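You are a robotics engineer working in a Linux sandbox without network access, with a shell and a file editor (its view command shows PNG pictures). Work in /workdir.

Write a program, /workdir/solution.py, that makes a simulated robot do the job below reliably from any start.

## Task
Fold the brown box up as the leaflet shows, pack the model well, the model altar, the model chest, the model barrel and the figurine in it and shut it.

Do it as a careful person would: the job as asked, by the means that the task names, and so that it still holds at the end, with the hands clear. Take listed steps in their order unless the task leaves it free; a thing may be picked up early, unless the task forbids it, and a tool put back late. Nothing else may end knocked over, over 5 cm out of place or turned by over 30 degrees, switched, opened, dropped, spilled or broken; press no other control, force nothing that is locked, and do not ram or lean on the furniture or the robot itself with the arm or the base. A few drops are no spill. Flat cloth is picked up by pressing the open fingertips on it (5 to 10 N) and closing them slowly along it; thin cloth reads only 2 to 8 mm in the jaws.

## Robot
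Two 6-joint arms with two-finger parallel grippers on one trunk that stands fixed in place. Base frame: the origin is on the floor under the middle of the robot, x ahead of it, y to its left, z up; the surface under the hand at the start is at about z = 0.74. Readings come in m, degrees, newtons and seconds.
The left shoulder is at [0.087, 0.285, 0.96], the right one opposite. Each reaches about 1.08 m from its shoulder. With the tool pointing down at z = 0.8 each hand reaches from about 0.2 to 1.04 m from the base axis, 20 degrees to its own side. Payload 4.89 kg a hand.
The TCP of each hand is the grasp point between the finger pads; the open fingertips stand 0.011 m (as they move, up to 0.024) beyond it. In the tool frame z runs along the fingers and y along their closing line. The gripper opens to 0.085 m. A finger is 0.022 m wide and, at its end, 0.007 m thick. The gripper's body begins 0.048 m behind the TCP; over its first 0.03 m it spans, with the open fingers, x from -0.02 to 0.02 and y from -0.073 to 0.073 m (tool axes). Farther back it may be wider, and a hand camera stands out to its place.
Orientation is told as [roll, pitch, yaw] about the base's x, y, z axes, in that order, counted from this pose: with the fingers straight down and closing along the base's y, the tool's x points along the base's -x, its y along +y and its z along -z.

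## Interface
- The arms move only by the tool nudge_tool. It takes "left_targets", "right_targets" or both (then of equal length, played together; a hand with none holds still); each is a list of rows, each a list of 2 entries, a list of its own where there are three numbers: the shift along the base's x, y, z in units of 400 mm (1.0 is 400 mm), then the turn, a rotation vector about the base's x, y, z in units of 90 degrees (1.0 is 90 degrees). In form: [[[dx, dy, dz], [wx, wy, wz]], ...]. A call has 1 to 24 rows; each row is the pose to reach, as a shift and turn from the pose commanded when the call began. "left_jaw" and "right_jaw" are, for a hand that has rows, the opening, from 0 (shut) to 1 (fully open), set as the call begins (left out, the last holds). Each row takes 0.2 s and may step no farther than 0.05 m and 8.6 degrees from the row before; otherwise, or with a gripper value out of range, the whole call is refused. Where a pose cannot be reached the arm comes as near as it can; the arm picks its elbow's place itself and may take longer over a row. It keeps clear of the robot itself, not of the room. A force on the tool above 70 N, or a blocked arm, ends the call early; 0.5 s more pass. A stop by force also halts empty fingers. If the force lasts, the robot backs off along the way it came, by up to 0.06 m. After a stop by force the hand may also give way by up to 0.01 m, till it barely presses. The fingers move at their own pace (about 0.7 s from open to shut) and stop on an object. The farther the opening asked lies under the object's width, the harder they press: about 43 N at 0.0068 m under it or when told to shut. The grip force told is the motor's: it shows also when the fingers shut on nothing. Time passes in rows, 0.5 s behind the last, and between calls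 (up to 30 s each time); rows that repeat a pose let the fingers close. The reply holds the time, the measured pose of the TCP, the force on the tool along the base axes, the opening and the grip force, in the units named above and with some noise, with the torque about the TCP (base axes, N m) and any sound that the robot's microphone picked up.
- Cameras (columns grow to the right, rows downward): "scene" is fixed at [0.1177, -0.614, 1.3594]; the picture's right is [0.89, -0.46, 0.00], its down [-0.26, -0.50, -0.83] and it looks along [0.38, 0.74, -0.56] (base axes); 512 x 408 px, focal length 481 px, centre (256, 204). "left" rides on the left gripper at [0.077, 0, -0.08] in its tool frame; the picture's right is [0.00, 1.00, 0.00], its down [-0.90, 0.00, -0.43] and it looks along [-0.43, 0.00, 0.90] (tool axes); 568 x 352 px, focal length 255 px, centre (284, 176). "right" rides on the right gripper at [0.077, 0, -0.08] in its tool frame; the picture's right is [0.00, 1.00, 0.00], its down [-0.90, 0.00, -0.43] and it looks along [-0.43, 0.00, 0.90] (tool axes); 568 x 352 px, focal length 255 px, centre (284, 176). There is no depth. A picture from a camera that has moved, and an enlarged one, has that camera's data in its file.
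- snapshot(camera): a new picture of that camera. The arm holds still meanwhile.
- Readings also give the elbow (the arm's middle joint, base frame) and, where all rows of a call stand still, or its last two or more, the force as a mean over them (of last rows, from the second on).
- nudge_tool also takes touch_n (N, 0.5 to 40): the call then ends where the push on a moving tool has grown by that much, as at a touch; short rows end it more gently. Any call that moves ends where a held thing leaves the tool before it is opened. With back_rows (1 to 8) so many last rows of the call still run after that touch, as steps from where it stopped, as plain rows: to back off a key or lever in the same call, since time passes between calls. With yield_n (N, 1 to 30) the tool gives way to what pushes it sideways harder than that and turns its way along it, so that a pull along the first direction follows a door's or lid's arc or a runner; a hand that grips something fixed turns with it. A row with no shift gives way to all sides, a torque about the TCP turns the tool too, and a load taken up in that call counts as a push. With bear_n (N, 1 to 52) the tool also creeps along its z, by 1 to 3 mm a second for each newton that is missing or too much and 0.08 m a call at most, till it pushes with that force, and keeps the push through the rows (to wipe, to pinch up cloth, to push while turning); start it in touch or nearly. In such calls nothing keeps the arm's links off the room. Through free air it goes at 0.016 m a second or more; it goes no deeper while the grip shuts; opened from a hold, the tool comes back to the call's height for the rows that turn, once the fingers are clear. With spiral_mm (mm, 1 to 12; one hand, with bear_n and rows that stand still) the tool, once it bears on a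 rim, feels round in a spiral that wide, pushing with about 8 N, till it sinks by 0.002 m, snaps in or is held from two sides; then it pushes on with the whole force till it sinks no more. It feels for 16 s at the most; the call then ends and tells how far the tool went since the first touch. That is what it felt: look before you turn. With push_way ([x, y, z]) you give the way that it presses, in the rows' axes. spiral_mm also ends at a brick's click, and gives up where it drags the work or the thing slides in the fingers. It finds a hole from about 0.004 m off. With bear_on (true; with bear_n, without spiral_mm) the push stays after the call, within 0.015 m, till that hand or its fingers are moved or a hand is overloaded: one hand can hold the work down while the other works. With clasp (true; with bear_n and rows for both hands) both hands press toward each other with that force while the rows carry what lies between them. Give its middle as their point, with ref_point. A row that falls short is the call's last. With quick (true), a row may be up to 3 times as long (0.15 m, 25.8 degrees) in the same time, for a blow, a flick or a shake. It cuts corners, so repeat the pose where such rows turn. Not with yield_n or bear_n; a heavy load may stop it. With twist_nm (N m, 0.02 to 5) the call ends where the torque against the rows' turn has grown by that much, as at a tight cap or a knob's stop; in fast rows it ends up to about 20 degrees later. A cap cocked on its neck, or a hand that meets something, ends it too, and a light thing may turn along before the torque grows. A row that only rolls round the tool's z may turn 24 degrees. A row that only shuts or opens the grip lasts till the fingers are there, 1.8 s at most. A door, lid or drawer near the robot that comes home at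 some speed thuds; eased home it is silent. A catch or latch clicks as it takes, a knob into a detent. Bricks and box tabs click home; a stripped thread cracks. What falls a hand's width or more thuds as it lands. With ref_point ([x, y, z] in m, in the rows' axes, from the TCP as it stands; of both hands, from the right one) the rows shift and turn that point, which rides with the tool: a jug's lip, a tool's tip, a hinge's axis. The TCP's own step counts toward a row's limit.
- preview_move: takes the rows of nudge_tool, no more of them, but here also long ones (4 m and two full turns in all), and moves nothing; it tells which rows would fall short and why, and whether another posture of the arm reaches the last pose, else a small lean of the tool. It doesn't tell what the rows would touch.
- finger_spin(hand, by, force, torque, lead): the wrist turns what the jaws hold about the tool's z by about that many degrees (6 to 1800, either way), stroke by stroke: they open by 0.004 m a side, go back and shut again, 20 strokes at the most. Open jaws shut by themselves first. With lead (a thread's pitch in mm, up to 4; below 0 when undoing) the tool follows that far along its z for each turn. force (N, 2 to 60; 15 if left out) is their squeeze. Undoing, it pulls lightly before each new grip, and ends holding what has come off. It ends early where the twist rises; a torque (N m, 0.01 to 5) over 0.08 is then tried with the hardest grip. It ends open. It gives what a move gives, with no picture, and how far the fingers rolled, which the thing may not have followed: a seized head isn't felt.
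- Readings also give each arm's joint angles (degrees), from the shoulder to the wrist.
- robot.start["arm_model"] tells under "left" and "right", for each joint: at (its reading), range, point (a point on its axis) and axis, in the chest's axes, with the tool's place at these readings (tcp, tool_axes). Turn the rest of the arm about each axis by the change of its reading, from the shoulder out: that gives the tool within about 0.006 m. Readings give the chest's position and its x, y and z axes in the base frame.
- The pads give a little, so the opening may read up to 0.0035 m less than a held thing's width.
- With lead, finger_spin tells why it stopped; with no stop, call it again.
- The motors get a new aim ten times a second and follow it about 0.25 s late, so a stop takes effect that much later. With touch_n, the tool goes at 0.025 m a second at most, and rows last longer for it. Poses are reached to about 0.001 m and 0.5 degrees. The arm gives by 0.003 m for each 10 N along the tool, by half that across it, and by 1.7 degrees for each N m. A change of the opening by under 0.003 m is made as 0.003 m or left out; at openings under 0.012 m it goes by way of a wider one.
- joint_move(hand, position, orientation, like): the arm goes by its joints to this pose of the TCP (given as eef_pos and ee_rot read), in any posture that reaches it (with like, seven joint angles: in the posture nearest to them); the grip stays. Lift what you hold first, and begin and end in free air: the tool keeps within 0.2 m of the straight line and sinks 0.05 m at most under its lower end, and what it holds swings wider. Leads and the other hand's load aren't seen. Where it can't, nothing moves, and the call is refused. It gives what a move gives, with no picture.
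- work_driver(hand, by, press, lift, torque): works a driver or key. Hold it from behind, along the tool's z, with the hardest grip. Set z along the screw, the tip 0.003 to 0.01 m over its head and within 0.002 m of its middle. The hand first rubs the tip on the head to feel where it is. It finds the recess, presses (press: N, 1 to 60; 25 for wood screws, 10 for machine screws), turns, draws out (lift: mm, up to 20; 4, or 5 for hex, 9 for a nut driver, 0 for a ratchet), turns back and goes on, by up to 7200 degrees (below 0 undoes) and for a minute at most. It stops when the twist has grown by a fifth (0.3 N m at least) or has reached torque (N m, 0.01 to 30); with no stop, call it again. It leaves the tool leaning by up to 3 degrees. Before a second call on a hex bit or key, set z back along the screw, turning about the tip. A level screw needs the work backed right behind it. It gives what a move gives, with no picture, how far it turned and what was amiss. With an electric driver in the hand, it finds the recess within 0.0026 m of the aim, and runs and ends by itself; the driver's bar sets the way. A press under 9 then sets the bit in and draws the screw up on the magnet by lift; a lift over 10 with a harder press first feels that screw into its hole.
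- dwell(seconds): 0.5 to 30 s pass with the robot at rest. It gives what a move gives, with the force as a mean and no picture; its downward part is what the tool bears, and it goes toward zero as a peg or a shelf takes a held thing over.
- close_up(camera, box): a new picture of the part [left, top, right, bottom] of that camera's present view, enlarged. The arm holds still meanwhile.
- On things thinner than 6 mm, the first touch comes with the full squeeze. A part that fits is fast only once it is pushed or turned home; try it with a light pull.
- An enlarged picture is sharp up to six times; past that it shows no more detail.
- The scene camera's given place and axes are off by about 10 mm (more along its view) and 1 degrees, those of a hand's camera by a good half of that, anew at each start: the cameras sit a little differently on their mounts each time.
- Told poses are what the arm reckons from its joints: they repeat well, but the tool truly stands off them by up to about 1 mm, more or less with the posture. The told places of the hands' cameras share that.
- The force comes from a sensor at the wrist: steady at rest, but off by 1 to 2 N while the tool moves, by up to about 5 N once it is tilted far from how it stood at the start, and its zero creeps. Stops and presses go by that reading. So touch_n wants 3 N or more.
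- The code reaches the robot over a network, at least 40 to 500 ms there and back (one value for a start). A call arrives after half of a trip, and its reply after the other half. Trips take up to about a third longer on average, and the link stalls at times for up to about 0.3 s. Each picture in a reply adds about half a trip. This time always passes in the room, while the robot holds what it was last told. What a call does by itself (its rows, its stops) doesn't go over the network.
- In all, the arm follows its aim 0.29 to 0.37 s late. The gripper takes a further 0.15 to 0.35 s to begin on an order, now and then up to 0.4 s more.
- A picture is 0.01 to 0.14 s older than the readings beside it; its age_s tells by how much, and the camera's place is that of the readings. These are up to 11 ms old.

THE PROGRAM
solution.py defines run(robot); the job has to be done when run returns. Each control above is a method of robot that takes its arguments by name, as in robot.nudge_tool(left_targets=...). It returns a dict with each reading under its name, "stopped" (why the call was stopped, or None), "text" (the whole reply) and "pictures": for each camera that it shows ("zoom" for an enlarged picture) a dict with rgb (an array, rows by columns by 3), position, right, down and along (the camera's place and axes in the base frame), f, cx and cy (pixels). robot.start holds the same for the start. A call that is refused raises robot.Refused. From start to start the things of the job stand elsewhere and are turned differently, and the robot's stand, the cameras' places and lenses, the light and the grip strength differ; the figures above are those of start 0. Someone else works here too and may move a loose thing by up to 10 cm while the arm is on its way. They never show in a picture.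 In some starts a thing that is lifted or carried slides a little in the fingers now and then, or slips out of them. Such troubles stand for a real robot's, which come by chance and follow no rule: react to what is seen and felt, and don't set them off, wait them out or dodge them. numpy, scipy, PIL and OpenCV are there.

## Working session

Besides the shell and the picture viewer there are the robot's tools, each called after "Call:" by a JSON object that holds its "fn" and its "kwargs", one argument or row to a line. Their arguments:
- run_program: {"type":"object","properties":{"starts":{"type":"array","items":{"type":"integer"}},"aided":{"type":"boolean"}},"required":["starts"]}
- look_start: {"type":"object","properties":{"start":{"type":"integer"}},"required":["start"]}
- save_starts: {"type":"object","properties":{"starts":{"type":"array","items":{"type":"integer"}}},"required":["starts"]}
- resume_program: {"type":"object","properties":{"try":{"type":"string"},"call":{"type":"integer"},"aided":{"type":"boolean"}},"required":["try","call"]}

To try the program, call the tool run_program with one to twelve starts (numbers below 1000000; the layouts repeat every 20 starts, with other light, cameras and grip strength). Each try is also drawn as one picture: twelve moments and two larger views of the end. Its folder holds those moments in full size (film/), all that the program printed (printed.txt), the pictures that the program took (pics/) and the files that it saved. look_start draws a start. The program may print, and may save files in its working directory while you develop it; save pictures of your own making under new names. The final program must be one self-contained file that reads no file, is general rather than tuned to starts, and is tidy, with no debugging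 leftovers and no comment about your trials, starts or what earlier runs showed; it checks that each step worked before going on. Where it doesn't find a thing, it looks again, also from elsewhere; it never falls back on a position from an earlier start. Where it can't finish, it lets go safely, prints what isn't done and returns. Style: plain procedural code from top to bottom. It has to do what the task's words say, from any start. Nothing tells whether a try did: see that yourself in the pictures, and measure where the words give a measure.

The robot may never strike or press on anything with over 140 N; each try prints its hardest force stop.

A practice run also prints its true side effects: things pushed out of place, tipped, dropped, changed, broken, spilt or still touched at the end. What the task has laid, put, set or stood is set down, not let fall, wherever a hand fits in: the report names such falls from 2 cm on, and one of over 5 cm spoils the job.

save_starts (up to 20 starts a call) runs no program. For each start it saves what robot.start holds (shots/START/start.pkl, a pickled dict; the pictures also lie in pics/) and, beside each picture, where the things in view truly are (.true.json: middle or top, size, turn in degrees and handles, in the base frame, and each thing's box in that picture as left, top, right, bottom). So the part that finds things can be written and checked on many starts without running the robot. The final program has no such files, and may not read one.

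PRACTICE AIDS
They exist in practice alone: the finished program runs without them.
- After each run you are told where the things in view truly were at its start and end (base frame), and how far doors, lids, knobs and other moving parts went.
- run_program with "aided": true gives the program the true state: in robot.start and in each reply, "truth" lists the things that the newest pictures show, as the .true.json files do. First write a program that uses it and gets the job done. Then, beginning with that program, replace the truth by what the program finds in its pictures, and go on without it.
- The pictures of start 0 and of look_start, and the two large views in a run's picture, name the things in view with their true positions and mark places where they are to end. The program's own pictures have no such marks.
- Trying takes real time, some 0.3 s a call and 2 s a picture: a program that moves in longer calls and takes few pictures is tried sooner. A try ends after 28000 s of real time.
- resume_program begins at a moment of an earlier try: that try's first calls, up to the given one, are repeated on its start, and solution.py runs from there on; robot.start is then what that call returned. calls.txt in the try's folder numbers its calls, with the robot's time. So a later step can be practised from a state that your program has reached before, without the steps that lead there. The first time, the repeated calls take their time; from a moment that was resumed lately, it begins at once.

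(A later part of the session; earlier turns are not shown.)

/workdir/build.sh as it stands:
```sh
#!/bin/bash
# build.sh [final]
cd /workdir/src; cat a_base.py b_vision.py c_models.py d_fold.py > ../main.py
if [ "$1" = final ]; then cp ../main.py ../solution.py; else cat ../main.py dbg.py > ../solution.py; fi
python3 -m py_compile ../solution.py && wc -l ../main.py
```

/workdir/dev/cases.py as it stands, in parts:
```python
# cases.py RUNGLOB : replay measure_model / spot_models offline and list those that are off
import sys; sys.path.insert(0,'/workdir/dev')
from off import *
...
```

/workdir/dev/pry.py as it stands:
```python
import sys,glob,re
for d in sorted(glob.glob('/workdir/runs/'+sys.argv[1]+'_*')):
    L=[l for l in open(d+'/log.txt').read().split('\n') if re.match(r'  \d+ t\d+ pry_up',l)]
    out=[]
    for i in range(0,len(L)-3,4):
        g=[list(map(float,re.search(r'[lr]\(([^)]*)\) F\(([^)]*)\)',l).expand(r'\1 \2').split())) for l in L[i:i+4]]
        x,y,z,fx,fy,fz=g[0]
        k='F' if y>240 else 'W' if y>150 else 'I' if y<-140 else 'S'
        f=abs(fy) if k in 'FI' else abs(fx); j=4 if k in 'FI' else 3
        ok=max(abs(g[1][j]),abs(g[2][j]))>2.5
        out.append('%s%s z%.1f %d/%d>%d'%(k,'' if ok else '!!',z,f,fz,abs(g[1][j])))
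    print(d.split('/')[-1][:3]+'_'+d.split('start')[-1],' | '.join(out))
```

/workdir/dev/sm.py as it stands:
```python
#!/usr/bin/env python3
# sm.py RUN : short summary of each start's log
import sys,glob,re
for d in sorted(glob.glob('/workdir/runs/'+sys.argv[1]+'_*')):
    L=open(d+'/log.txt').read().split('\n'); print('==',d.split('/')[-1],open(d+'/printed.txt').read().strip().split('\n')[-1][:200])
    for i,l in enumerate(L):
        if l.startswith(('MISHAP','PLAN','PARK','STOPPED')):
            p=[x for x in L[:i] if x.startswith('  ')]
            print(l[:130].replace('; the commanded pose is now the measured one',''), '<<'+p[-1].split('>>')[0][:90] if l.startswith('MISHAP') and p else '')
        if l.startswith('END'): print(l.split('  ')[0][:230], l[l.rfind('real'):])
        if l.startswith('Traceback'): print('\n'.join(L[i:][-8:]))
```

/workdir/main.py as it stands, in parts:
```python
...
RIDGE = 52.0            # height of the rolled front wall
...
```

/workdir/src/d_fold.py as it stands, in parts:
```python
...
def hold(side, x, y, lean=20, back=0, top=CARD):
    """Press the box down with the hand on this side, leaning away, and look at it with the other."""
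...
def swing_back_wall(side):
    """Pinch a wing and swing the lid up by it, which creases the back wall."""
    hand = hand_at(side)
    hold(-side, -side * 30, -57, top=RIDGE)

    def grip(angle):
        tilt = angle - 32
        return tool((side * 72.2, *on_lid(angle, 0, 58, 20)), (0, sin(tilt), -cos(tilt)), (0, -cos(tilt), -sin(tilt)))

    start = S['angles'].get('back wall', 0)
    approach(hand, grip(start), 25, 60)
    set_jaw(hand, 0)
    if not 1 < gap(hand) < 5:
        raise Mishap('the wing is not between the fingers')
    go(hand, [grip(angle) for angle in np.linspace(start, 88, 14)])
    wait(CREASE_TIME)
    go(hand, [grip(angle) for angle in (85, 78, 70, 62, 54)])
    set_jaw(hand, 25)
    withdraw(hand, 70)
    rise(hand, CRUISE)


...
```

Call:
{"fn": "resume_program", "kwargs": {
  "try": "049_start30",
  "call": 331,
  "aided": true
}}

```text
start 30: the program ran to its end; ended at 920 s after 58 calls; force stops 1, the hardest at 70 N; side effects: none; picture: runs/050_start30/film.png
truly, at the start (base frame, m): brown box middle [0.48, -0.096, 0.741], turned -115.0 degrees; model well middle [0.502, -0.302, 0.749], turned -145.0 degrees; brown box inside top [0.481, -0.097, 0.742], turned -115.0 degrees; model altar middle [0.648, 0.119, 0.75], turned 12.0 degrees; model chest middle [0.626, -0.336, 0.751], turned 25.0 degrees; model barrel middle [0.48, 0.1, 0.752], turned 59.0 degrees; figurine middle [0.416, 0.115, 0.753], turned -14.0 degrees; crypt corner tile middle [0.6, -0.435, 0.777], turned -86.0 degrees; brown box right lid wing middle [0.593, -0.25, 0.741], turned to 0.0 degrees (shut 90.0, open 0.0); crypt wall tile middle [0.515, -0.435, 0.771], turned -87.0 degrees; brown box right back ear middle [0.513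, -0.223, 0.741], turned to 0.0 degrees (shut 90.0, open 0.0); crypt corner tile middle [0.685, -0.435, 0.777], turned -84.0 degrees; brown box lid middle [0.629, -0.167, 0.741], turned to -0.0 degrees (shut 90.0, open 0.0); model plank door middle [0.515, -0.525, 0.769], turned -90.0 degrees; brown box lid flap middle [0.698, -0.2, 0.741], turned to 0.0 degrees (shut 90.0, open 0.0); brown box back wall middle [0.556, -0.133, 0.741], turned to -0.0 degrees (shut 90.0, open 0.0)
truly, at the end (base frame, m): brown box inside top [0.536, -0.072, 0.742], turned 0.0 degrees; model altar middle [0.648, 0.119, 0.75], turned 12.0 degrees; model chest middle [0.626, -0.336, 0.751], turned 25.0 degrees; model barrel middle [0.48, 0.1, 0.752], turned 59.0 degrees; figurine middle [0.416, 0.115, 0.753], turned -14.0 degrees; brown box wall top middle [0.536, -0.131, 0.79], turned to 88.6 degrees (shut 90.0, open 0.0); brown box lid middle [0.536, -0.067, 0.789], turned to 93.4 degrees (shut 90.0, open 0.0); brown box lid flap middle [0.536, -0.124, 0.768], turned to 86.4 degrees (shut 90.0, open 0.0); brown box inner wall middle [0.536, -0.128, 0.766], turned to 90.6 degrees (shut 90.0, open 0.0); brown box front wall middle [0.536, -0.134, 0.766], turned to 89.4 degrees (shut 90.0, open 0.0); brown box left lid wing middle [0.463, -0.07, 0.771], turned to 87.9 degrees (shut 90.0, open 0.0); brown box right side middle [0.612, -0.072, 0.766], turned to 89.3 degrees (shut 90.0, open 0.0); brown box left side middle [0.46, -0.074, 0.766], turned to 89.8 degrees (shut 90.0, open 0.0); brown box back wall middle [0.535, -0.011, 0.766], turned to 87.5 degrees (shut 90.0, open 0.0); crypt wall tile middle [0.515, -0.435, 0.771], turned -87.0 degrees; crypt corner tile middle [0.685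, -0.435, 0.777], turned -84.0 degrees
truly, parts that move: brown box right lid wing turns from 90 (shut) to 0 (open) degrees: 0 at the start, 0 to 152.9 on the way, 89.9 at the end; brown box right back ear turns from 90 (shut) to 0 (open) degrees: 0 at the start, -16.1 to 148.4 on the way, 89.4 at the end; brown box lid turns from 90 (shut) to 0 (open) degrees: -0 at the start, -0 to 93.4 on the way, 93.4 at the end; brown box lid flap turns from 90 (shut) to 0 (open) degrees: 0 at the start, 0 to 109.2 on the way, 86.4 at the end; brown box back wall turns from 90 (shut) to 0 (open) degrees: -0 at the start, -0.2 to 90.5 on the way, 87.5 at the end; brown box right front ear turns from 90 (shut) to 0 (open) degrees: -0 at the start, -16.2 to 147.8 on the way, 89.6 at the end; brown box right side turns from 90 (shut) to 0 (open) degrees: -0 at the start, -0 to 143.1 on the way, 89.3 at the end; brown box front wall turns from 90 (shut) to 0 (open) degrees: -0 at the start, -0.1 to 90.7 on the way, 89.4 at the end
```

```bash
cd /workdir && d=$(ls -d runs/* | tail -1); echo $d; awk '$1=="LOCATE" || /swing_back|MISHAP/' $d/log.txt | sed -e 's/LOCATE\(.*\)pose \(\[[^]]*\]\).*iw:[0-9/]*/LOC\1\2/' -e 's/<raise_back_wall//' | cut -c1-150
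```

```text
runs/050_start30
  332 t774 hold<swing_back_wall r(124.0 90.4 209.9) F(1 1 1) o0.0 lbe:87 llw:88 ls:89 rbe:88 rfe:90 rlw:91 rs:89 wt:84
  333 t776 hold<swing_back_wall l(-29.2 -56.9 71.1) F(1 1 -2) o0.0 fw:89 iw:95 lfe:90
  335 t780 hold<swing_back_wall l(-29.7 -55.5 53.5) F(-0 -2 25) o0.0
LOC 336 pic 0 1 True [418] [532.5 -65.6 -89.9] rlw:92 llw:90 lf:62 true [534. -66.] -90.0
  337 t785 approach<swing_back_wall r(72.7 193.5 63.3) F(-0 1 2) o24.7 lf:62 wt:87
  339 t791 set_jaw<swing_back_wall r(72.7 167.8 21.4) F(2 3 2) o2.4
  340 t794 swing_back_wall r(72.8 44.9 108.2) F(1 0 -1) o2.4 iw:90 wt:90
  341 t803 swing_back_wall l(-29.5 -53.0 53.1) F(-0 -1 25) o0.0 r(73.0 44.9 108.2) F(1 -0 -1) o2.4
  342 t805 swing_back_wall r(72.1 107.0 99.8) F(2 0 2) o2.4
  343 t807 set_jaw<swing_back_wall r(72.0 107.0 99.1) F(0 -1 0) o24.7
  344 t809 swing_back_wall r(72.3 80.6 164.0) F(0 -0 0) o24.7
  345 t810 rise<swing_back_wall r(71.6 81.3 181.9) F(1 -1 -0) o24.7
LOC 350 pic 1 2 True [392, 192] [534.7 -62.5 -90. ] rlw:92/90 llw:90/88 lf:62/62 bw:43/42 true [533. -64.] -90.0
LOC 363 pic 3 2 True [306, 16] [537.4 -62.6   0.2] rlw:92/90 llw:90/88 lf:62/62 bw:43 true [536. -65.] 0.0
LOC 366 pic 5 2 True [307, 215] [536.9 -65.5   0.6] rlw:92 llw:90 lf:62/62 bw:43 true [536. -65.] 0.0
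LOC 389 pic 7 2 True [320, 264] [536.7 -72.4   0.5] rlw:92/90 llw:90/88 lf:69/86 bw:88 l:88/93 true [536. -73.] 0.0
```

```bash
cd /workdir && cat > /tmp/e.py <<'EOF'
import sys; sys.path.insert(0,'/workdir/dev'); from ed import *
rep("hold(-side, -side * 30, -57, top=RIDGE)","hold(-side, -side * 30, -58.5, top=RIDGE)")
EOF
python3 /tmp/e.py && ./build.sh; cp -r src /tmp/src_051
```

```text
1423 ../main.py
```

Call:
{"fn": "run_program", "kwargs": {
  "starts": [50,33,20,23,22,38],
  "aided": true
}}

```text
start 50: the program ran to its end; ended at 1131 s after 510 calls; force stops 0; side effects: none; picture: runs/051_start50/film.png
truly, at the start (base frame, m): brown box middle [0.48, -0.096, 0.741], turned -115.0 degrees; model well middle [0.502, -0.302, 0.749], turned -145.0 degrees; brown box inside top [0.481, -0.097, 0.742], turned -115.0 degrees; model altar middle [0.648, 0.119, 0.75], turned 12.0 degrees; model chest middle [0.626, -0.335, 0.751], turned 25.0 degrees; model barrel middle [0.48, 0.1, 0.752], turned 59.0 degrees; figurine middle [0.416, 0.115, 0.753], turned -14.0 degrees; brown box right back ear middle [0.513, -0.223, 0.741], turned to 0.0 degrees (shut 90.0, open 0.0); brown box right lid wing middle [0.593, -0.25, 0.741], turned to 0.0 degrees (shut 90.0, open 0.0); crypt wall tile middle [0.515, -0.435, 0.771], turned -87.0 degrees; crypt corner tile middle [0.6, -0.435, 0.777], turned -86.0 degrees; brown box right side middle [0.436, -0.187, 0.741], turned to -0.0 degrees (shut 90.0, open 0.0); brown box back wall middle [0.556, -0.133, 0.741], turned to -0.0 degrees (shut 90.0, open 0.0); brown box lid middle [0.629, -0.167, 0.741], turned to -0.0 degrees (shut 90.0, open 0.0); crypt corner tile middle [0.685, -0.435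, 0.777], turned -84.0 degrees; model plank door middle [0.515, -0.525, 0.769], turned -90.0 degrees
truly, at the end (base frame, m): brown box wall top middle [0.528, -0.124, 0.79], turned to 85.5 degrees (shut 90.0, open 0.0); brown box lid middle [0.528, -0.059, 0.788], turned to 94.5 degrees (shut 90.0, open 0.0); brown box inner wall middle [0.528, -0.12, 0.766], turned to 93.6 degrees (shut 90.0, open 0.0); brown box front wall middle [0.528, -0.126, 0.766], turned to 89.4 degrees (shut 90.0, open 0.0); brown box lid flap middle [0.528, -0.116, 0.766], turned to 85.3 degrees (shut 90.0, open 0.0); brown box left side middle [0.451, -0.066, 0.766], turned to 89.5 degrees (shut 90.0, open 0.0); brown box right side middle [0.604, -0.065, 0.766], turned to 89.5 degrees (shut 90.0, open 0.0); brown box back wall middle [0.527, -0.004, 0.766], turned to 87.7 degrees (shut 90.0, open 0.0); crypt wall tile middle [0.515, -0.435, 0.771], turned -87.0 degrees; crypt corner tile middle [0.6, -0.435, 0.777], turned -86.0 degrees; crypt corner tile middle [0.685, -0.435, 0.777], turned -84.0 degrees; box leaflet middle [0.929, -0.115, 0.873], turned -90.0 degrees; model plank door middle [0.515, -0.525, 0.769], turned -90.0 degrees
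truly, parts that move: brown box right back ear turns from 90 (shut) to 0 (open) degrees: 0 at the start, -17.8 to 147.2 on the way, 89.7 at the end; brown box right lid wing turns from 90 (shut) to 0 (open) degrees: 0 at the start, 0 to 150.3 on the way, 88.9 at the end; brown box right side turns from 90 (shut) to 0 (open) degrees: -0 at the start, -0 to 143.7 on the way, 89.5 at the end; brown box back wall turns from 90 (shut) to 0 (open) degrees: -0 at the start, -0.2 to 90.5 on the way, 87.7 at the end; brown box lid turns from 90 (shut) to 0 (open) degrees: -0 at the start, -0 to 94.5 on the way, 94.5 at the end; brown box right front ear turns from 90 (shut) to 0 (open) degrees: -0 at the start, -17.8 to 147.9 on the way, 89.6 at the end; brown box front wall turns from 90 (shut) to 0 (open) degrees: -0 at the start, -0.2 to 90.6 on the way, 89.4 at the end; brown box wall top turns from 90 (shut) to 0 (open) degrees: -0 at the start, -0 to 86.5 on the way, 85.5 at the end
Trying again: stopped in row 12 (right hand): the held thing left the tool; the commanded pose is now the measured one
The box is folded, packed and shut.

start 33: the program ran to its end; ended at 1075 s after 508 calls; force stops 1, the hardest at 70 N; side effects: none; picture: runs/051_start33/film.png
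truly, at the start (base frame, m): brown box middle [0.511, 0.152, 0.741], turned -71.0 degrees; model well middle [0.351, -0.032, 0.749], turned -153.0 degrees; brown box inside top [0.512, 0.152, 0.742], turned -71.0 degrees; model altar middle [0.336, 0.327, 0.75], turned -100.0 degrees; model chest middle [0.36, -0.107, 0.751], turned 177.0 degrees; model barrel middle [0.429, 0.302, 0.752], turned -136.0 degrees; figurine middle [0.337, 0.229, 0.753], turned -127.0 degrees; brown box right side middle [0.543, 0.057, 0.741], turned to -0.0 degrees (shut 90.0, open 0.0); brown box right front ear middle [0.461, 0.029, 0.741], turned to -0.0 degrees (shut 90.0, open 0.0); brown box right back ear middle [0.623, 0.085, 0.741], turned to 0.0 degrees (shut 90.0, open 0.0); brown box front wall middle [0.43, 0.124, 0.741], turned to -0.0 degrees (shut 90.0, open 0.0); brown box back wall middle [0.591, 0.18, 0.741], turned to -0.0 degrees (shut 90.0, open 0.0); brown box right lid wing middle [0.699, 0.122, 0.741], turned to 0.0 degrees (shut 90.0, open 0.0); brown box wall top middle [0.405, 0.115, 0.741], turned to -0.0 degrees (shut 90.0, open 0.0); crypt corner tile middle [0.55, -0.235, 0.777], turned -86.0 degrees; brown box inner wall middle [0.379, 0.106, 0.741], turned to -0.0 degrees (shut 90.0, open 0.0)
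truly, at the end (base frame, m): brown box wall top middle [0.485, 0.003, 0.79], turned to 84.7 degrees (shut 90.0, open 0.0); brown box lid middle [0.485, 0.067, 0.789], turned to 93.5 degrees (shut 90.0, open 0.0); brown box lid flap middle [0.485, 0.01, 0.768], turned to 86.2 degrees (shut 90.0, open 0.0); brown box inner wall middle [0.485, 0.006, 0.766], turned to 94.5 degrees (shut 90.0, open 0.0); brown box front wall middle [0.485, 0.0, 0.766], turned to 89.4 degrees (shut 90.0, open 0.0); brown box left lid wing middle [0.412, 0.064, 0.771], turned to 89.4 degrees (shut 90.0, open 0.0); brown box left side middle [0.408, 0.06, 0.766], turned to 89.9 degrees (shut 90.0, open 0.0); brown box right side middle [0.561, 0.062, 0.766], turned to 89.4 degrees (shut 90.0, open 0.0); brown box back wall middle [0.484, 0.123, 0.766], turned to 87.5 degrees (shut 90.0, open 0.0); crypt wall tile middle [0.465, -0.235, 0.771], turned -87.0 degrees; crypt corner tile middle [0.55, -0.235, 0.777], turned -86.0 degrees; crypt corner tile middle [0.635, -0.235, 0.777], turned -84.0 degrees; model plank door middle [0.465, -0.325, 0.769], turned -90.0 degrees; door holder middle [0.465, -0.325, 0.751], turned -90.0 degrees; model tomb middle [0.55, -0.325, 0.749], turned -82.0 degrees; crypt wall tile middle [0.635, -0.325, 0.771], turned -95.0 degrees
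truly, parts that move: brown box right side turns from 90 (shut) to 0 (open) degrees: -0 at the start, -0 to 143.4 on the way, 89.4 at the end; brown box right front ear turns from 90 (shut) to 0 (open) degrees: -0 at the start, -16.9 to 147.9 on the way, 89.6 at the end; brown box right back ear turns from 90 (shut) to 0 (open) degrees: 0 at the start, -16.8 to 149.1 on the way, 89.4 at the end; brown box front wall turns from 90 (shut) to 0 (open) degrees: -0 at the start, -0.1 to 90.6 on the way, 89.4 at the end; brown box back wall turns from 90 (shut) to 0 (open) degrees: -0 at the start, -0.3 to 90.5 on the way, 87.5 at the end; brown box right lid wing turns from 90 (shut) to 0 (open) degrees: 0 at the start, 0 to 148.6 on the way, 88 at the end; brown box wall top turns from 90 (shut) to 0 (open) degrees: -0 at the start, -0 to 86.3 on the way, 84.7 at the end; brown box inner wall turns from 90 (shut) to 0 (open) degrees: -0 at the start, -0 to 125 on the way, 94.5 at the end
Trying again: stopped in row 13 (left hand): the force on the tool passed its limit at 70 N (the readings are from after the stop); the commanded pose is now the measured one
The box is folded, packed and shut.

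start 20: the program ran to its end; ended at 1160 s after 529 calls; force stops 0; side effects: none; picture: runs/051_start20/film.png
truly, at the start (base frame, m): brown box middle [0.515, 0.054, 0.741], turned 79.0 degrees; model well middle [0.517, -0.124, 0.749], turned -27.0 degrees; brown box inside top [0.514, 0.054, 0.742], turned 79.0 degrees; model altar middle [0.575, 0.227, 0.75], turned 133.0 degrees; model chest middle [0.347, -0.211, 0.751], turned -22.0 degrees; model barrel middle [0.398, 0.238, 0.752], turned -105.0 degrees; figurine middle [0.669, 0.206, 0.753], turned 120.0 degrees; crypt corner tile middle [0.635, -0.285, 0.777], turned -84.0 degrees; brown box right side middle [0.534, 0.153, 0.741], turned to -0.0 degrees (shut 90.0, open 0.0); art brush middle [0.912, -0.245, 0.866], turned 159.0 degrees; brown box right back ear middle [0.451, 0.168, 0.741], turned to 0.0 degrees (shut 90.0, open 0.0); art brush middle [0.919, -0.236, 0.866], turned 128.0 degrees; brown box left front ear middle [0.582, -0.061, 0.741], turned to -0.0 degrees (shut 90.0, open 0.0); crypt corner tile middle [0.55, -0.285, 0.777], turned -86.0 degrees; art brush middle [0.913, -0.263, 0.866], turned -152.0 degrees; brown box right front ear middle [0.62, 0.137, 0.741], turned to -0.0 degrees (shut 90.0, open 0.0)
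truly, at the end (base frame, m): brown box middle [0.56, 0.049, 0.741], turned 0.0 degrees; brown box wall top middle [0.559, -0.01, 0.79], turned to 85.7 degrees (shut 90.0, open 0.0); brown box lid middle [0.56, 0.055, 0.788], turned to 94.3 degrees (shut 90.0, open 0.0); brown box inner wall middle [0.559, -0.006, 0.766], turned to 93.4 degrees (shut 90.0, open 0.0); brown box front wall middle [0.559, -0.012, 0.766], turned to 89.4 degrees (shut 90.0, open 0.0); brown box lid flap middle [0.56, -0.002, 0.766], turned to 85.5 degrees (shut 90.0, open 0.0); brown box left lid wing middle [0.487, 0.053, 0.77], turned to 88.8 degrees (shut 90.0, open 0.0); brown box left side middle [0.483, 0.049, 0.766], turned to 89.8 degrees (shut 90.0, open 0.0); brown box right side middle [0.636, 0.048, 0.766], turned to 89.5 degrees (shut 90.0, open 0.0); brown box back wall middle [0.56, 0.11, 0.766], turned to 87.6 degrees (shut 90.0, open 0.0); box leaflet middle [0.858, 0.021, 0.873], turned -93.0 degrees; crypt corner tile middle [0.55, -0.285, 0.777], turned -86.0 degrees; crypt corner tile middle [0.635, -0.285, 0.777], turned -84.0 degrees; crypt wall tile middle [0.465, -0.285, 0.771], turned -87.0 degrees; crypt wall tile middle [0.635, -0.375, 0.771], turned -95.0 degrees; small caddy drawer middle [0.54, 0.615, 0.761], turned -86.0 degrees
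truly, parts that move: brown box right side turns from 90 (shut) to 0 (open) degrees: -0 at the start, -0 to 143.3 on the way, 89.5 at the end; brown box right back ear turns from 90 (shut) to 0 (open) degrees: 0 at the start, -16.7 to 147.5 on the way, 89.4 at the end; brown box left front ear turns from 90 (shut) to 0 (open) degrees: -0 at the start, -14.6 to 148.4 on the way, 89.6 at the end; brown box right front ear turns from 90 (shut) to 0 (open) degrees: -0 at the start, -16.7 to 148.3 on the way, 89.6 at the end; brown box right lid wing turns from 90 (shut) to 0 (open) degrees: 0 at the start, 0 to 150.9 on the way, 89.3 at the end; brown box lid turns from 90 (shut) to 0 (open) degrees: -0 at the start, -1.4 to 94.3 on the way, 94.3 at the end; brown box back wall turns from 90 (shut) to 0 (open) degrees: -0 at the start, -0.3 to 90.5 on the way, 87.6 at the end; brown box lid flap turns from 90 (shut) to 0 (open) degrees: -0 at the start, -0 to 108.3 on the way, 85.5 at the end
Trying again: stopped in row 6 (left hand): the held thing left the tool; the commanded pose is now the measured one
The box is folded, packed and shut.

start 23: the program ran to its end; ended at 1216 s after 519 calls; force stops 0; side effects: none; picture: runs/051_start23/film.png
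truly, at the start (base frame, m): brown box middle [0.647, -0.097, 0.741], turned 105.0 degrees; model well middle [0.605, -0.311, 0.749], turned 136.0 degrees; brown box inside top [0.646, -0.097, 0.742], turned 105.0 degrees; model altar middle [0.697, 0.108, 0.75], turned -73.0 degrees; model chest middle [0.454, -0.293, 0.751], turned 118.0 degrees; model barrel middle [0.617, 0.073, 0.752], turned -60.0 degrees; figurine middle [0.379, 0.052, 0.753], turned 121.0 degrees; brown box right back ear middle [0.54, -0.021, 0.741], turned to 0.0 degrees (shut 90.0, open 0.0); brown box right side middle [0.622, 0.001, 0.741], turned to -0.0 degrees (shut 90.0, open 0.0); crypt corner tile middle [0.685, -0.435, 0.777], turned -84.0 degrees; brown box right front ear middle [0.706, 0.022, 0.741], turned to -0.0 degrees (shut 90.0, open 0.0); crypt corner tile middle [0.6, -0.435, 0.777], turned -86.0 degrees; brown box right lid wing middle [0.462, -0.052, 0.741], turned to 0.0 degrees (shut 90.0, open 0.0); art brush middle [0.962, -0.395, 0.866], turned 159.0 degrees; art brush middle [0.963, -0.413, 0.866], turned -152.0 degrees; art brush middle [0.969, -0.386, 0.866], turned 128.0 degrees
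truly, at the end (base frame, m): brown box wall top middle [0.56, -0.132, 0.79], turned to 83.0 degrees (shut 90.0, open 0.0); brown box lid middle [0.56, -0.067, 0.788], turned to 94.1 degrees (shut 90.0, open 0.0); brown box inner wall middle [0.56, -0.128, 0.767], turned to 96.1 degrees (shut 90.0, open 0.0); brown box lid flap middle [0.56, -0.124, 0.766], turned to 85.6 degrees (shut 90.0, open 0.0); brown box front wall middle [0.56, -0.135, 0.766], turned to 89.5 degrees (shut 90.0, open 0.0); brown box left side middle [0.483, -0.074, 0.766], turned to 89.7 degrees (shut 90.0, open 0.0); brown box right side middle [0.636, -0.074, 0.766], turned to 89.5 degrees (shut 90.0, open 0.0); brown box back wall middle [0.559, -0.012, 0.766], turned to 87.6 degrees (shut 90.0, open 0.0); crypt corner tile middle [0.6, -0.435, 0.777], turned -86.0 degrees; crypt wall tile middle [0.515, -0.435, 0.771], turned -87.0 degrees; crypt corner tile middle [0.685, -0.435, 0.777], turned -84.0 degrees; box leaflet middle [0.916, -0.108, 0.873], turned -88.0 degrees; small caddy drawer middle [0.59, 0.465, 0.761], turned -86.0 degrees; model plank door middle [0.515, -0.525, 0.769], turned -90.0 degrees; door holder middle [0.515, -0.525, 0.751], turned -90.0 degrees; model tomb middle [0.6, -0.525, 0.749], turned -82.0 degrees
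truly, parts that move: brown box right back ear turns from 90 (shut) to 0 (open) degrees: 0 at the start, -14.6 to 148.1 on the way, 89.6 at the end; brown box right side turns from 90 (shut) to 0 (open) degrees: -0 at the start, -0 to 142.9 on the way, 89.5 at the end; brown box right front ear turns from 90 (shut) to 0 (open) degrees: -0 at the start, -14.7 to 148.2 on the way, 89.6 at the end; brown box right lid wing turns from 90 (shut) to 0 (open) degrees: 0 at the start, 0 to 149.7 on the way, 88.7 at the end; brown box lid flap turns from 90 (shut) to 0 (open) degrees: 0 at the start, 0 to 108 on the way, 85.6 at the end; brown box lid turns from 90 (shut) to 0 (open) degrees: -0 at the start, -2 to 94.1 on the way, 94.1 at the end; brown box left lid wing turns from 90 (shut) to 0 (open) degrees: 0 at the start, 0 to 151.3 on the way, 89.4 at the end; brown box back wall turns from 90 (shut) to 0 (open) degrees: -0 at the start, -0.6 to 90.5 on the way, 87.6 at the end
The box is folded, packed and shut.

start 22: the program ran to its end; ended at 1202 s after 568 calls; force stops 0; side effects: none; picture: runs/051_start22/film.png
truly, at the start (base frame, m): brown box middle [0.547, 0.012, 0.741], turned 67.0 degrees; model well middle [0.407, -0.216, 0.749], turned 84.0 degrees; brown box inside top [0.545, 0.013, 0.742], turned 67.0 degrees; model altar middle [0.494, 0.204, 0.75], turned -81.0 degrees; model chest middle [0.45, -0.142, 0.751], turned -168.0 degrees; model barrel middle [0.733, 0.199, 0.752], turned 120.0 degrees; figurine middle [0.712, 0.138, 0.753], turned 133.0 degrees; crypt corner tile middle [0.685, -0.335, 0.777], turned -84.0 degrees; crypt corner tile middle [0.6, -0.335, 0.777], turned -86.0 degrees; crypt wall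 tile middle [0.685, -0.425, 0.771], turned -95.0 degrees; art brush middle [0.962, -0.295, 0.866], turned 159.0 degrees; art brush middle [0.963, -0.313, 0.866], turned -152.0 degrees; art brush middle [0.969, -0.286, 0.866], turned 128.0 degrees; crypt wall tile middle [0.515, -0.335, 0.771], turned -87.0 degrees; model tomb middle [0.6, -0.425, 0.749], turned -82.0 degrees; model plank door middle [0.515, -0.425, 0.769], turned -90.0 degrees
truly, at the end (base frame, m): brown box wall top middle [0.56, -0.037, 0.79], turned to 82.5 degrees (shut 90.0, open 0.0); brown box lid middle [0.56, 0.027, 0.788], turned to 93.9 degrees (shut 90.0, open 0.0); brown box lid flap middle [0.56, -0.03, 0.767], turned to 85.8 degrees (shut 90.0, open 0.0); brown box inner wall middle [0.56, -0.034, 0.767], turned to 96.6 degrees (shut 90.0, open 0.0); brown box front wall middle [0.56, -0.04, 0.766], turned to 89.5 degrees (shut 90.0, open 0.0); brown box left side middle [0.484, 0.022, 0.766], turned to 89.6 degrees (shut 90.0, open 0.0); brown box right side middle [0.637, 0.02, 0.766], turned to 89.4 degrees (shut 90.0, open 0.0); brown box back wall middle [0.561, 0.082, 0.766], turned to 87.5 degrees (shut 90.0, open 0.0); crypt corner tile middle [0.6, -0.335, 0.777], turned -86.0 degrees; crypt wall tile middle [0.515, -0.335, 0.771], turned -87.0 degrees; crypt corner tile middle [0.685, -0.335, 0.777], turned -84.0 degrees; box leaflet middle [0.927, -0.032, 0.873], turned -91.0 degrees; small caddy drawer middle [0.59, 0.565, 0.761], turned -86.0 degrees; model plank door middle [0.515, -0.425, 0.769], turned -90.0 degrees; door holder middle [0.515, -0.425, 0.751], turned -90.0 degrees; model tomb middle [0.6, -0.425, 0.749], turned -82.0 degrees
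truly, parts that move: brown box right lid wing turns from 90 (shut) to 0 (open) degrees: 0 at the start, 0 to 149.3 on the way, 88.2 at the end; brown box lid flap turns from 90 (shut) to 0 (open) degrees: -0 at the start, -0 to 107.9 on the way, 85.8 at the end; brown box lid turns from 90 (shut) to 0 (open) degrees: -0 at the start, -1.9 to 93.9 on the way, 93.9 at the end; brown box right back ear turns from 90 (shut) to 0 (open) degrees: 0 at the start, -16.9 to 147.5 on the way, 89.5 at the end; brown box left back ear turns from 90 (shut) to 0 (open) degrees: 0 at the start, -16.9 to 148.3 on the way, 89.4 at the end; brown box back wall turns from 90 (shut) to 0 (open) degrees: -0 at the start, -0.5 to 90.5 on the way, 87.5 at the end; brown box left side turns from 90 (shut) to 0 (open) degrees: -0 at the start, -0 to 143.4 on the way, 89.6 at the end; brown box left lid wing turns from 90 (shut) to 0 (open) degrees: 0 at the start, 0 to 149.7 on the way, 88.4 at the end
The box is folded, packed and shut.

start 38: the program ran to its end; ended at 1094 s after 514 calls; force stops 0; side effects: none; picture: runs/051_start38/film.png
truly, at the start (base frame, m): brown box middle [0.594, 0.046, 0.741], turned -82.0 degrees; model well middle [0.463, -0.072, 0.749], turned 29.0 degrees; brown box inside top [0.595, 0.047, 0.742], turned -82.0 degrees; model altar middle [0.569, 0.237, 0.75], turned -108.0 degrees; model chest middle [0.61, -0.157, 0.751], turned 63.0 degrees; model barrel middle [0.489, 0.268, 0.752], turned -171.0 degrees; figurine middle [0.656, 0.225, 0.753], turned -54.0 degrees; crypt wall tile middle [0.565, -0.235, 0.771], turned -87.0 degrees; brown box right front ear middle [0.522, -0.065, 0.741], turned to -0.0 degrees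 (shut 90.0, open 0.0); crypt corner tile middle [0.65, -0.235, 0.777], turned -86.0 degrees; brown box right side middle [0.608, -0.053, 0.741], turned to -0.0 degrees (shut 90.0, open 0.0); model plank door middle [0.565, -0.325, 0.769], turned -90.0 degrees; brown box front wall middle [0.51, 0.034, 0.741], turned to -0.0 degrees (shut 90.0, open 0.0); brown box right back ear middle [0.692, -0.041, 0.741], turned to 0.0 degrees (shut 90.0, open 0.0); brown box wall top middle [0.483, 0.03, 0.741], turned to -0.0 degrees (shut 90.0, open 0.0); door holder middle [0.565, -0.325, 0.751], turned -90.0 degrees
truly, at the end (base frame, m): brown box wall top middle [0.536, -0.017, 0.79], turned to 85.7 degrees (shut 90.0, open 0.0); brown box lid middle [0.536, 0.047, 0.788], turned to 94.1 degrees (shut 90.0, open 0.0); brown box inner wall middle [0.536, -0.014, 0.766], turned to 93.4 degrees (shut 90.0, open 0.0); brown box lid flap middle [0.536, -0.01, 0.766], turned to 85.7 degrees (shut 90.0, open 0.0); brown box front wall middle [0.536, -0.02, 0.766], turned to 89.4 degrees (shut 90.0, open 0.0); brown box left lid wing middle [0.464, 0.045, 0.77], turned to 89.5 degrees (shut 90.0, open 0.0); brown box left side middle [0.46, 0.041, 0.766], turned to 89.6 degrees (shut 90.0, open 0.0); brown box right side middle [0.613, 0.04, 0.766], turned to 89.5 degrees (shut 90.0, open 0.0); brown box back wall middle [0.537, 0.102, 0.766], turned to 87.6 degrees (shut 90.0, open 0.0); crypt wall tile middle [0.565, -0.235, 0.771], turned -87.0 degrees; crypt corner tile middle [0.65, -0.235, 0.777], turned -86.0 degrees; crypt corner tile middle [0.735, -0.235, 0.777], turned -84.0 degrees; model plank door middle [0.565, -0.325, 0.769], turned -90.0 degrees; door holder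 middle [0.565, -0.325, 0.751], turned -90.0 degrees; model tomb middle [0.65, -0.325, 0.749], turned -82.0 degrees; crypt wall tile middle [0.735, -0.325, 0.771], turned -95.0 degrees
truly, parts that move: brown box right front ear turns from 90 (shut) to 0 (open) degrees: -0 at the start, -18 to 147.9 on the way, 89.6 at the end; brown box right side turns from 90 (shut) to 0 (open) degrees: -0 at the start, -0 to 143.8 on the way, 89.5 at the end; brown box front wall turns from 90 (shut) to 0 (open) degrees: -0 at the start, -0.2 to 90.6 on the way, 89.4 at the end; brown box right back ear turns from 90 (shut) to 0 (open) degrees: 0 at the start, -18 to 148.4 on the way, 89.5 at the end; brown box wall top turns from 90 (shut) to 0 (open) degrees: -0 at the start, -0.5 to 87.1 on the way, 85.7 at the end; brown box left front ear turns from 90 (shut) to 0 (open) degrees: -0 at the start, -16.4 to 148.5 on the way, 89.6 at the end; brown box inner wall turns from 90 (shut) to 0 (open) degrees: -0 at the start, -0 to 123.4 on the way, 93.4 at the end; brown box left side turns from 90 (shut) to 0 (open) degrees: -0 at the start, -0 to 143.2 on the way, 89.6 at the end
The box is folded, packed and shut.
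```

```bash
cd /workdir && python3 dev/sm.py 051 | grep -E '^(MISHAP)' | cut -c1-30,120-; python3 dev/pry.py 051; for d in runs/051*; do echo -n "$(basename $d) $(grep 'press_ridge<' $d/log.txt | grep -v '<press' | sed -e 's/.*click.*/C/' -e 's/^ .*/./' | tr -d '\n') "; done; grep -h 'passed its limit' runs/0[34]*/log.txt runs/051*/log.txt | grep '^  ' | cut -c1-100 | tail -12
```

```text
MISHAP 444 stopped in row 6 (lF(-1 -0 0) o0.0 
MISHAP 176 stopped in row 13 (he stop); t <<  176 t374 pry_up<raise_front l(-10.2 -168.1 -0.1) F(-1 0 1) o0.0 
MISHAP 410 stopped in row 12 (F(-1 0 1) o0.0 
051_20 S z-0.0 14/9>15 | S z-0.2 15/6>13 | I z-0.1 7/5>8 | W z-0.2 14/10>16 | W z-0.2 13/10>15 | F z-0.3 9/9>7
051_22 S z0.3 15/12>13 | S z-0.0 14/6>13 | I z-0.2 8/4>8 | W z-0.0 15/10>15 | W z0.2 9/9>13 | F z-0.3 7/6>6
051_23 S z0.8 12/8>13 | S z-0.1 14/9>15 | I z0.8 10/6>9 | W z-0.0 15/7>15 | W z0.5 13/9>15 | F z0.5 9/11>8
051_33 S z-0.4 18/10>16 | S z-0.1 10/7>13 | I!! z0.3 5/8>1 | I z-0.1 0/1>9 | I!! z27.9 0/0>1 | W z23.8 0/0>18 | W!! z23.3 0/0>1
051_38 S z-0.2 14/7>15 | S z-0.0 8/8>12 | I z-0.1 11/6>10 | W!! z-0.2 6/7>0 | W z-0.1 11/7>13 | W z-0.0 14/7>14 | F z-0.0 2/4>5
051_50 S z-0.2 12/7>13 | S z-0.0 18/12>15 | I z-0.2 8/5>8 | W z-0.1 12/8>15 | W z-0.0 9/6>11 | F z-0.5 5/4>7
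051_start20 .C.. 051_start22 .C... 051_start23 C... 051_start33 ..C. 051_start38 .C... 051_start50 ..C.   298 t608 pry_up<bend_panel l(20.2 274.8 0.3) F(-1 0 2) o0.0 >>stopped in row 4 (left hand): the fo
  360 t708 pry_up<bend_panel r(-19.9 274.7 0.1) F(1 -1 1) o0.0 >>stopped in row 3 (right hand): the 
  375 t734 pry_up<bend_panel r(-19.6 268.4 -0.2) F(1 -0 3) o0.0 >>stopped in row 7 (right hand): the
  63 t130 pry_up<bend_panel r(137.5 0.0 -0.2) F(0 -1 0) o0.0 >>stopped in row 13 (right hand): the f
  176 t374 pry_up<raise_front l(-10.2 -168.1 -0.1) F(-1 0 1) o0.0 >>stopped in row 13 (left hand): t
```

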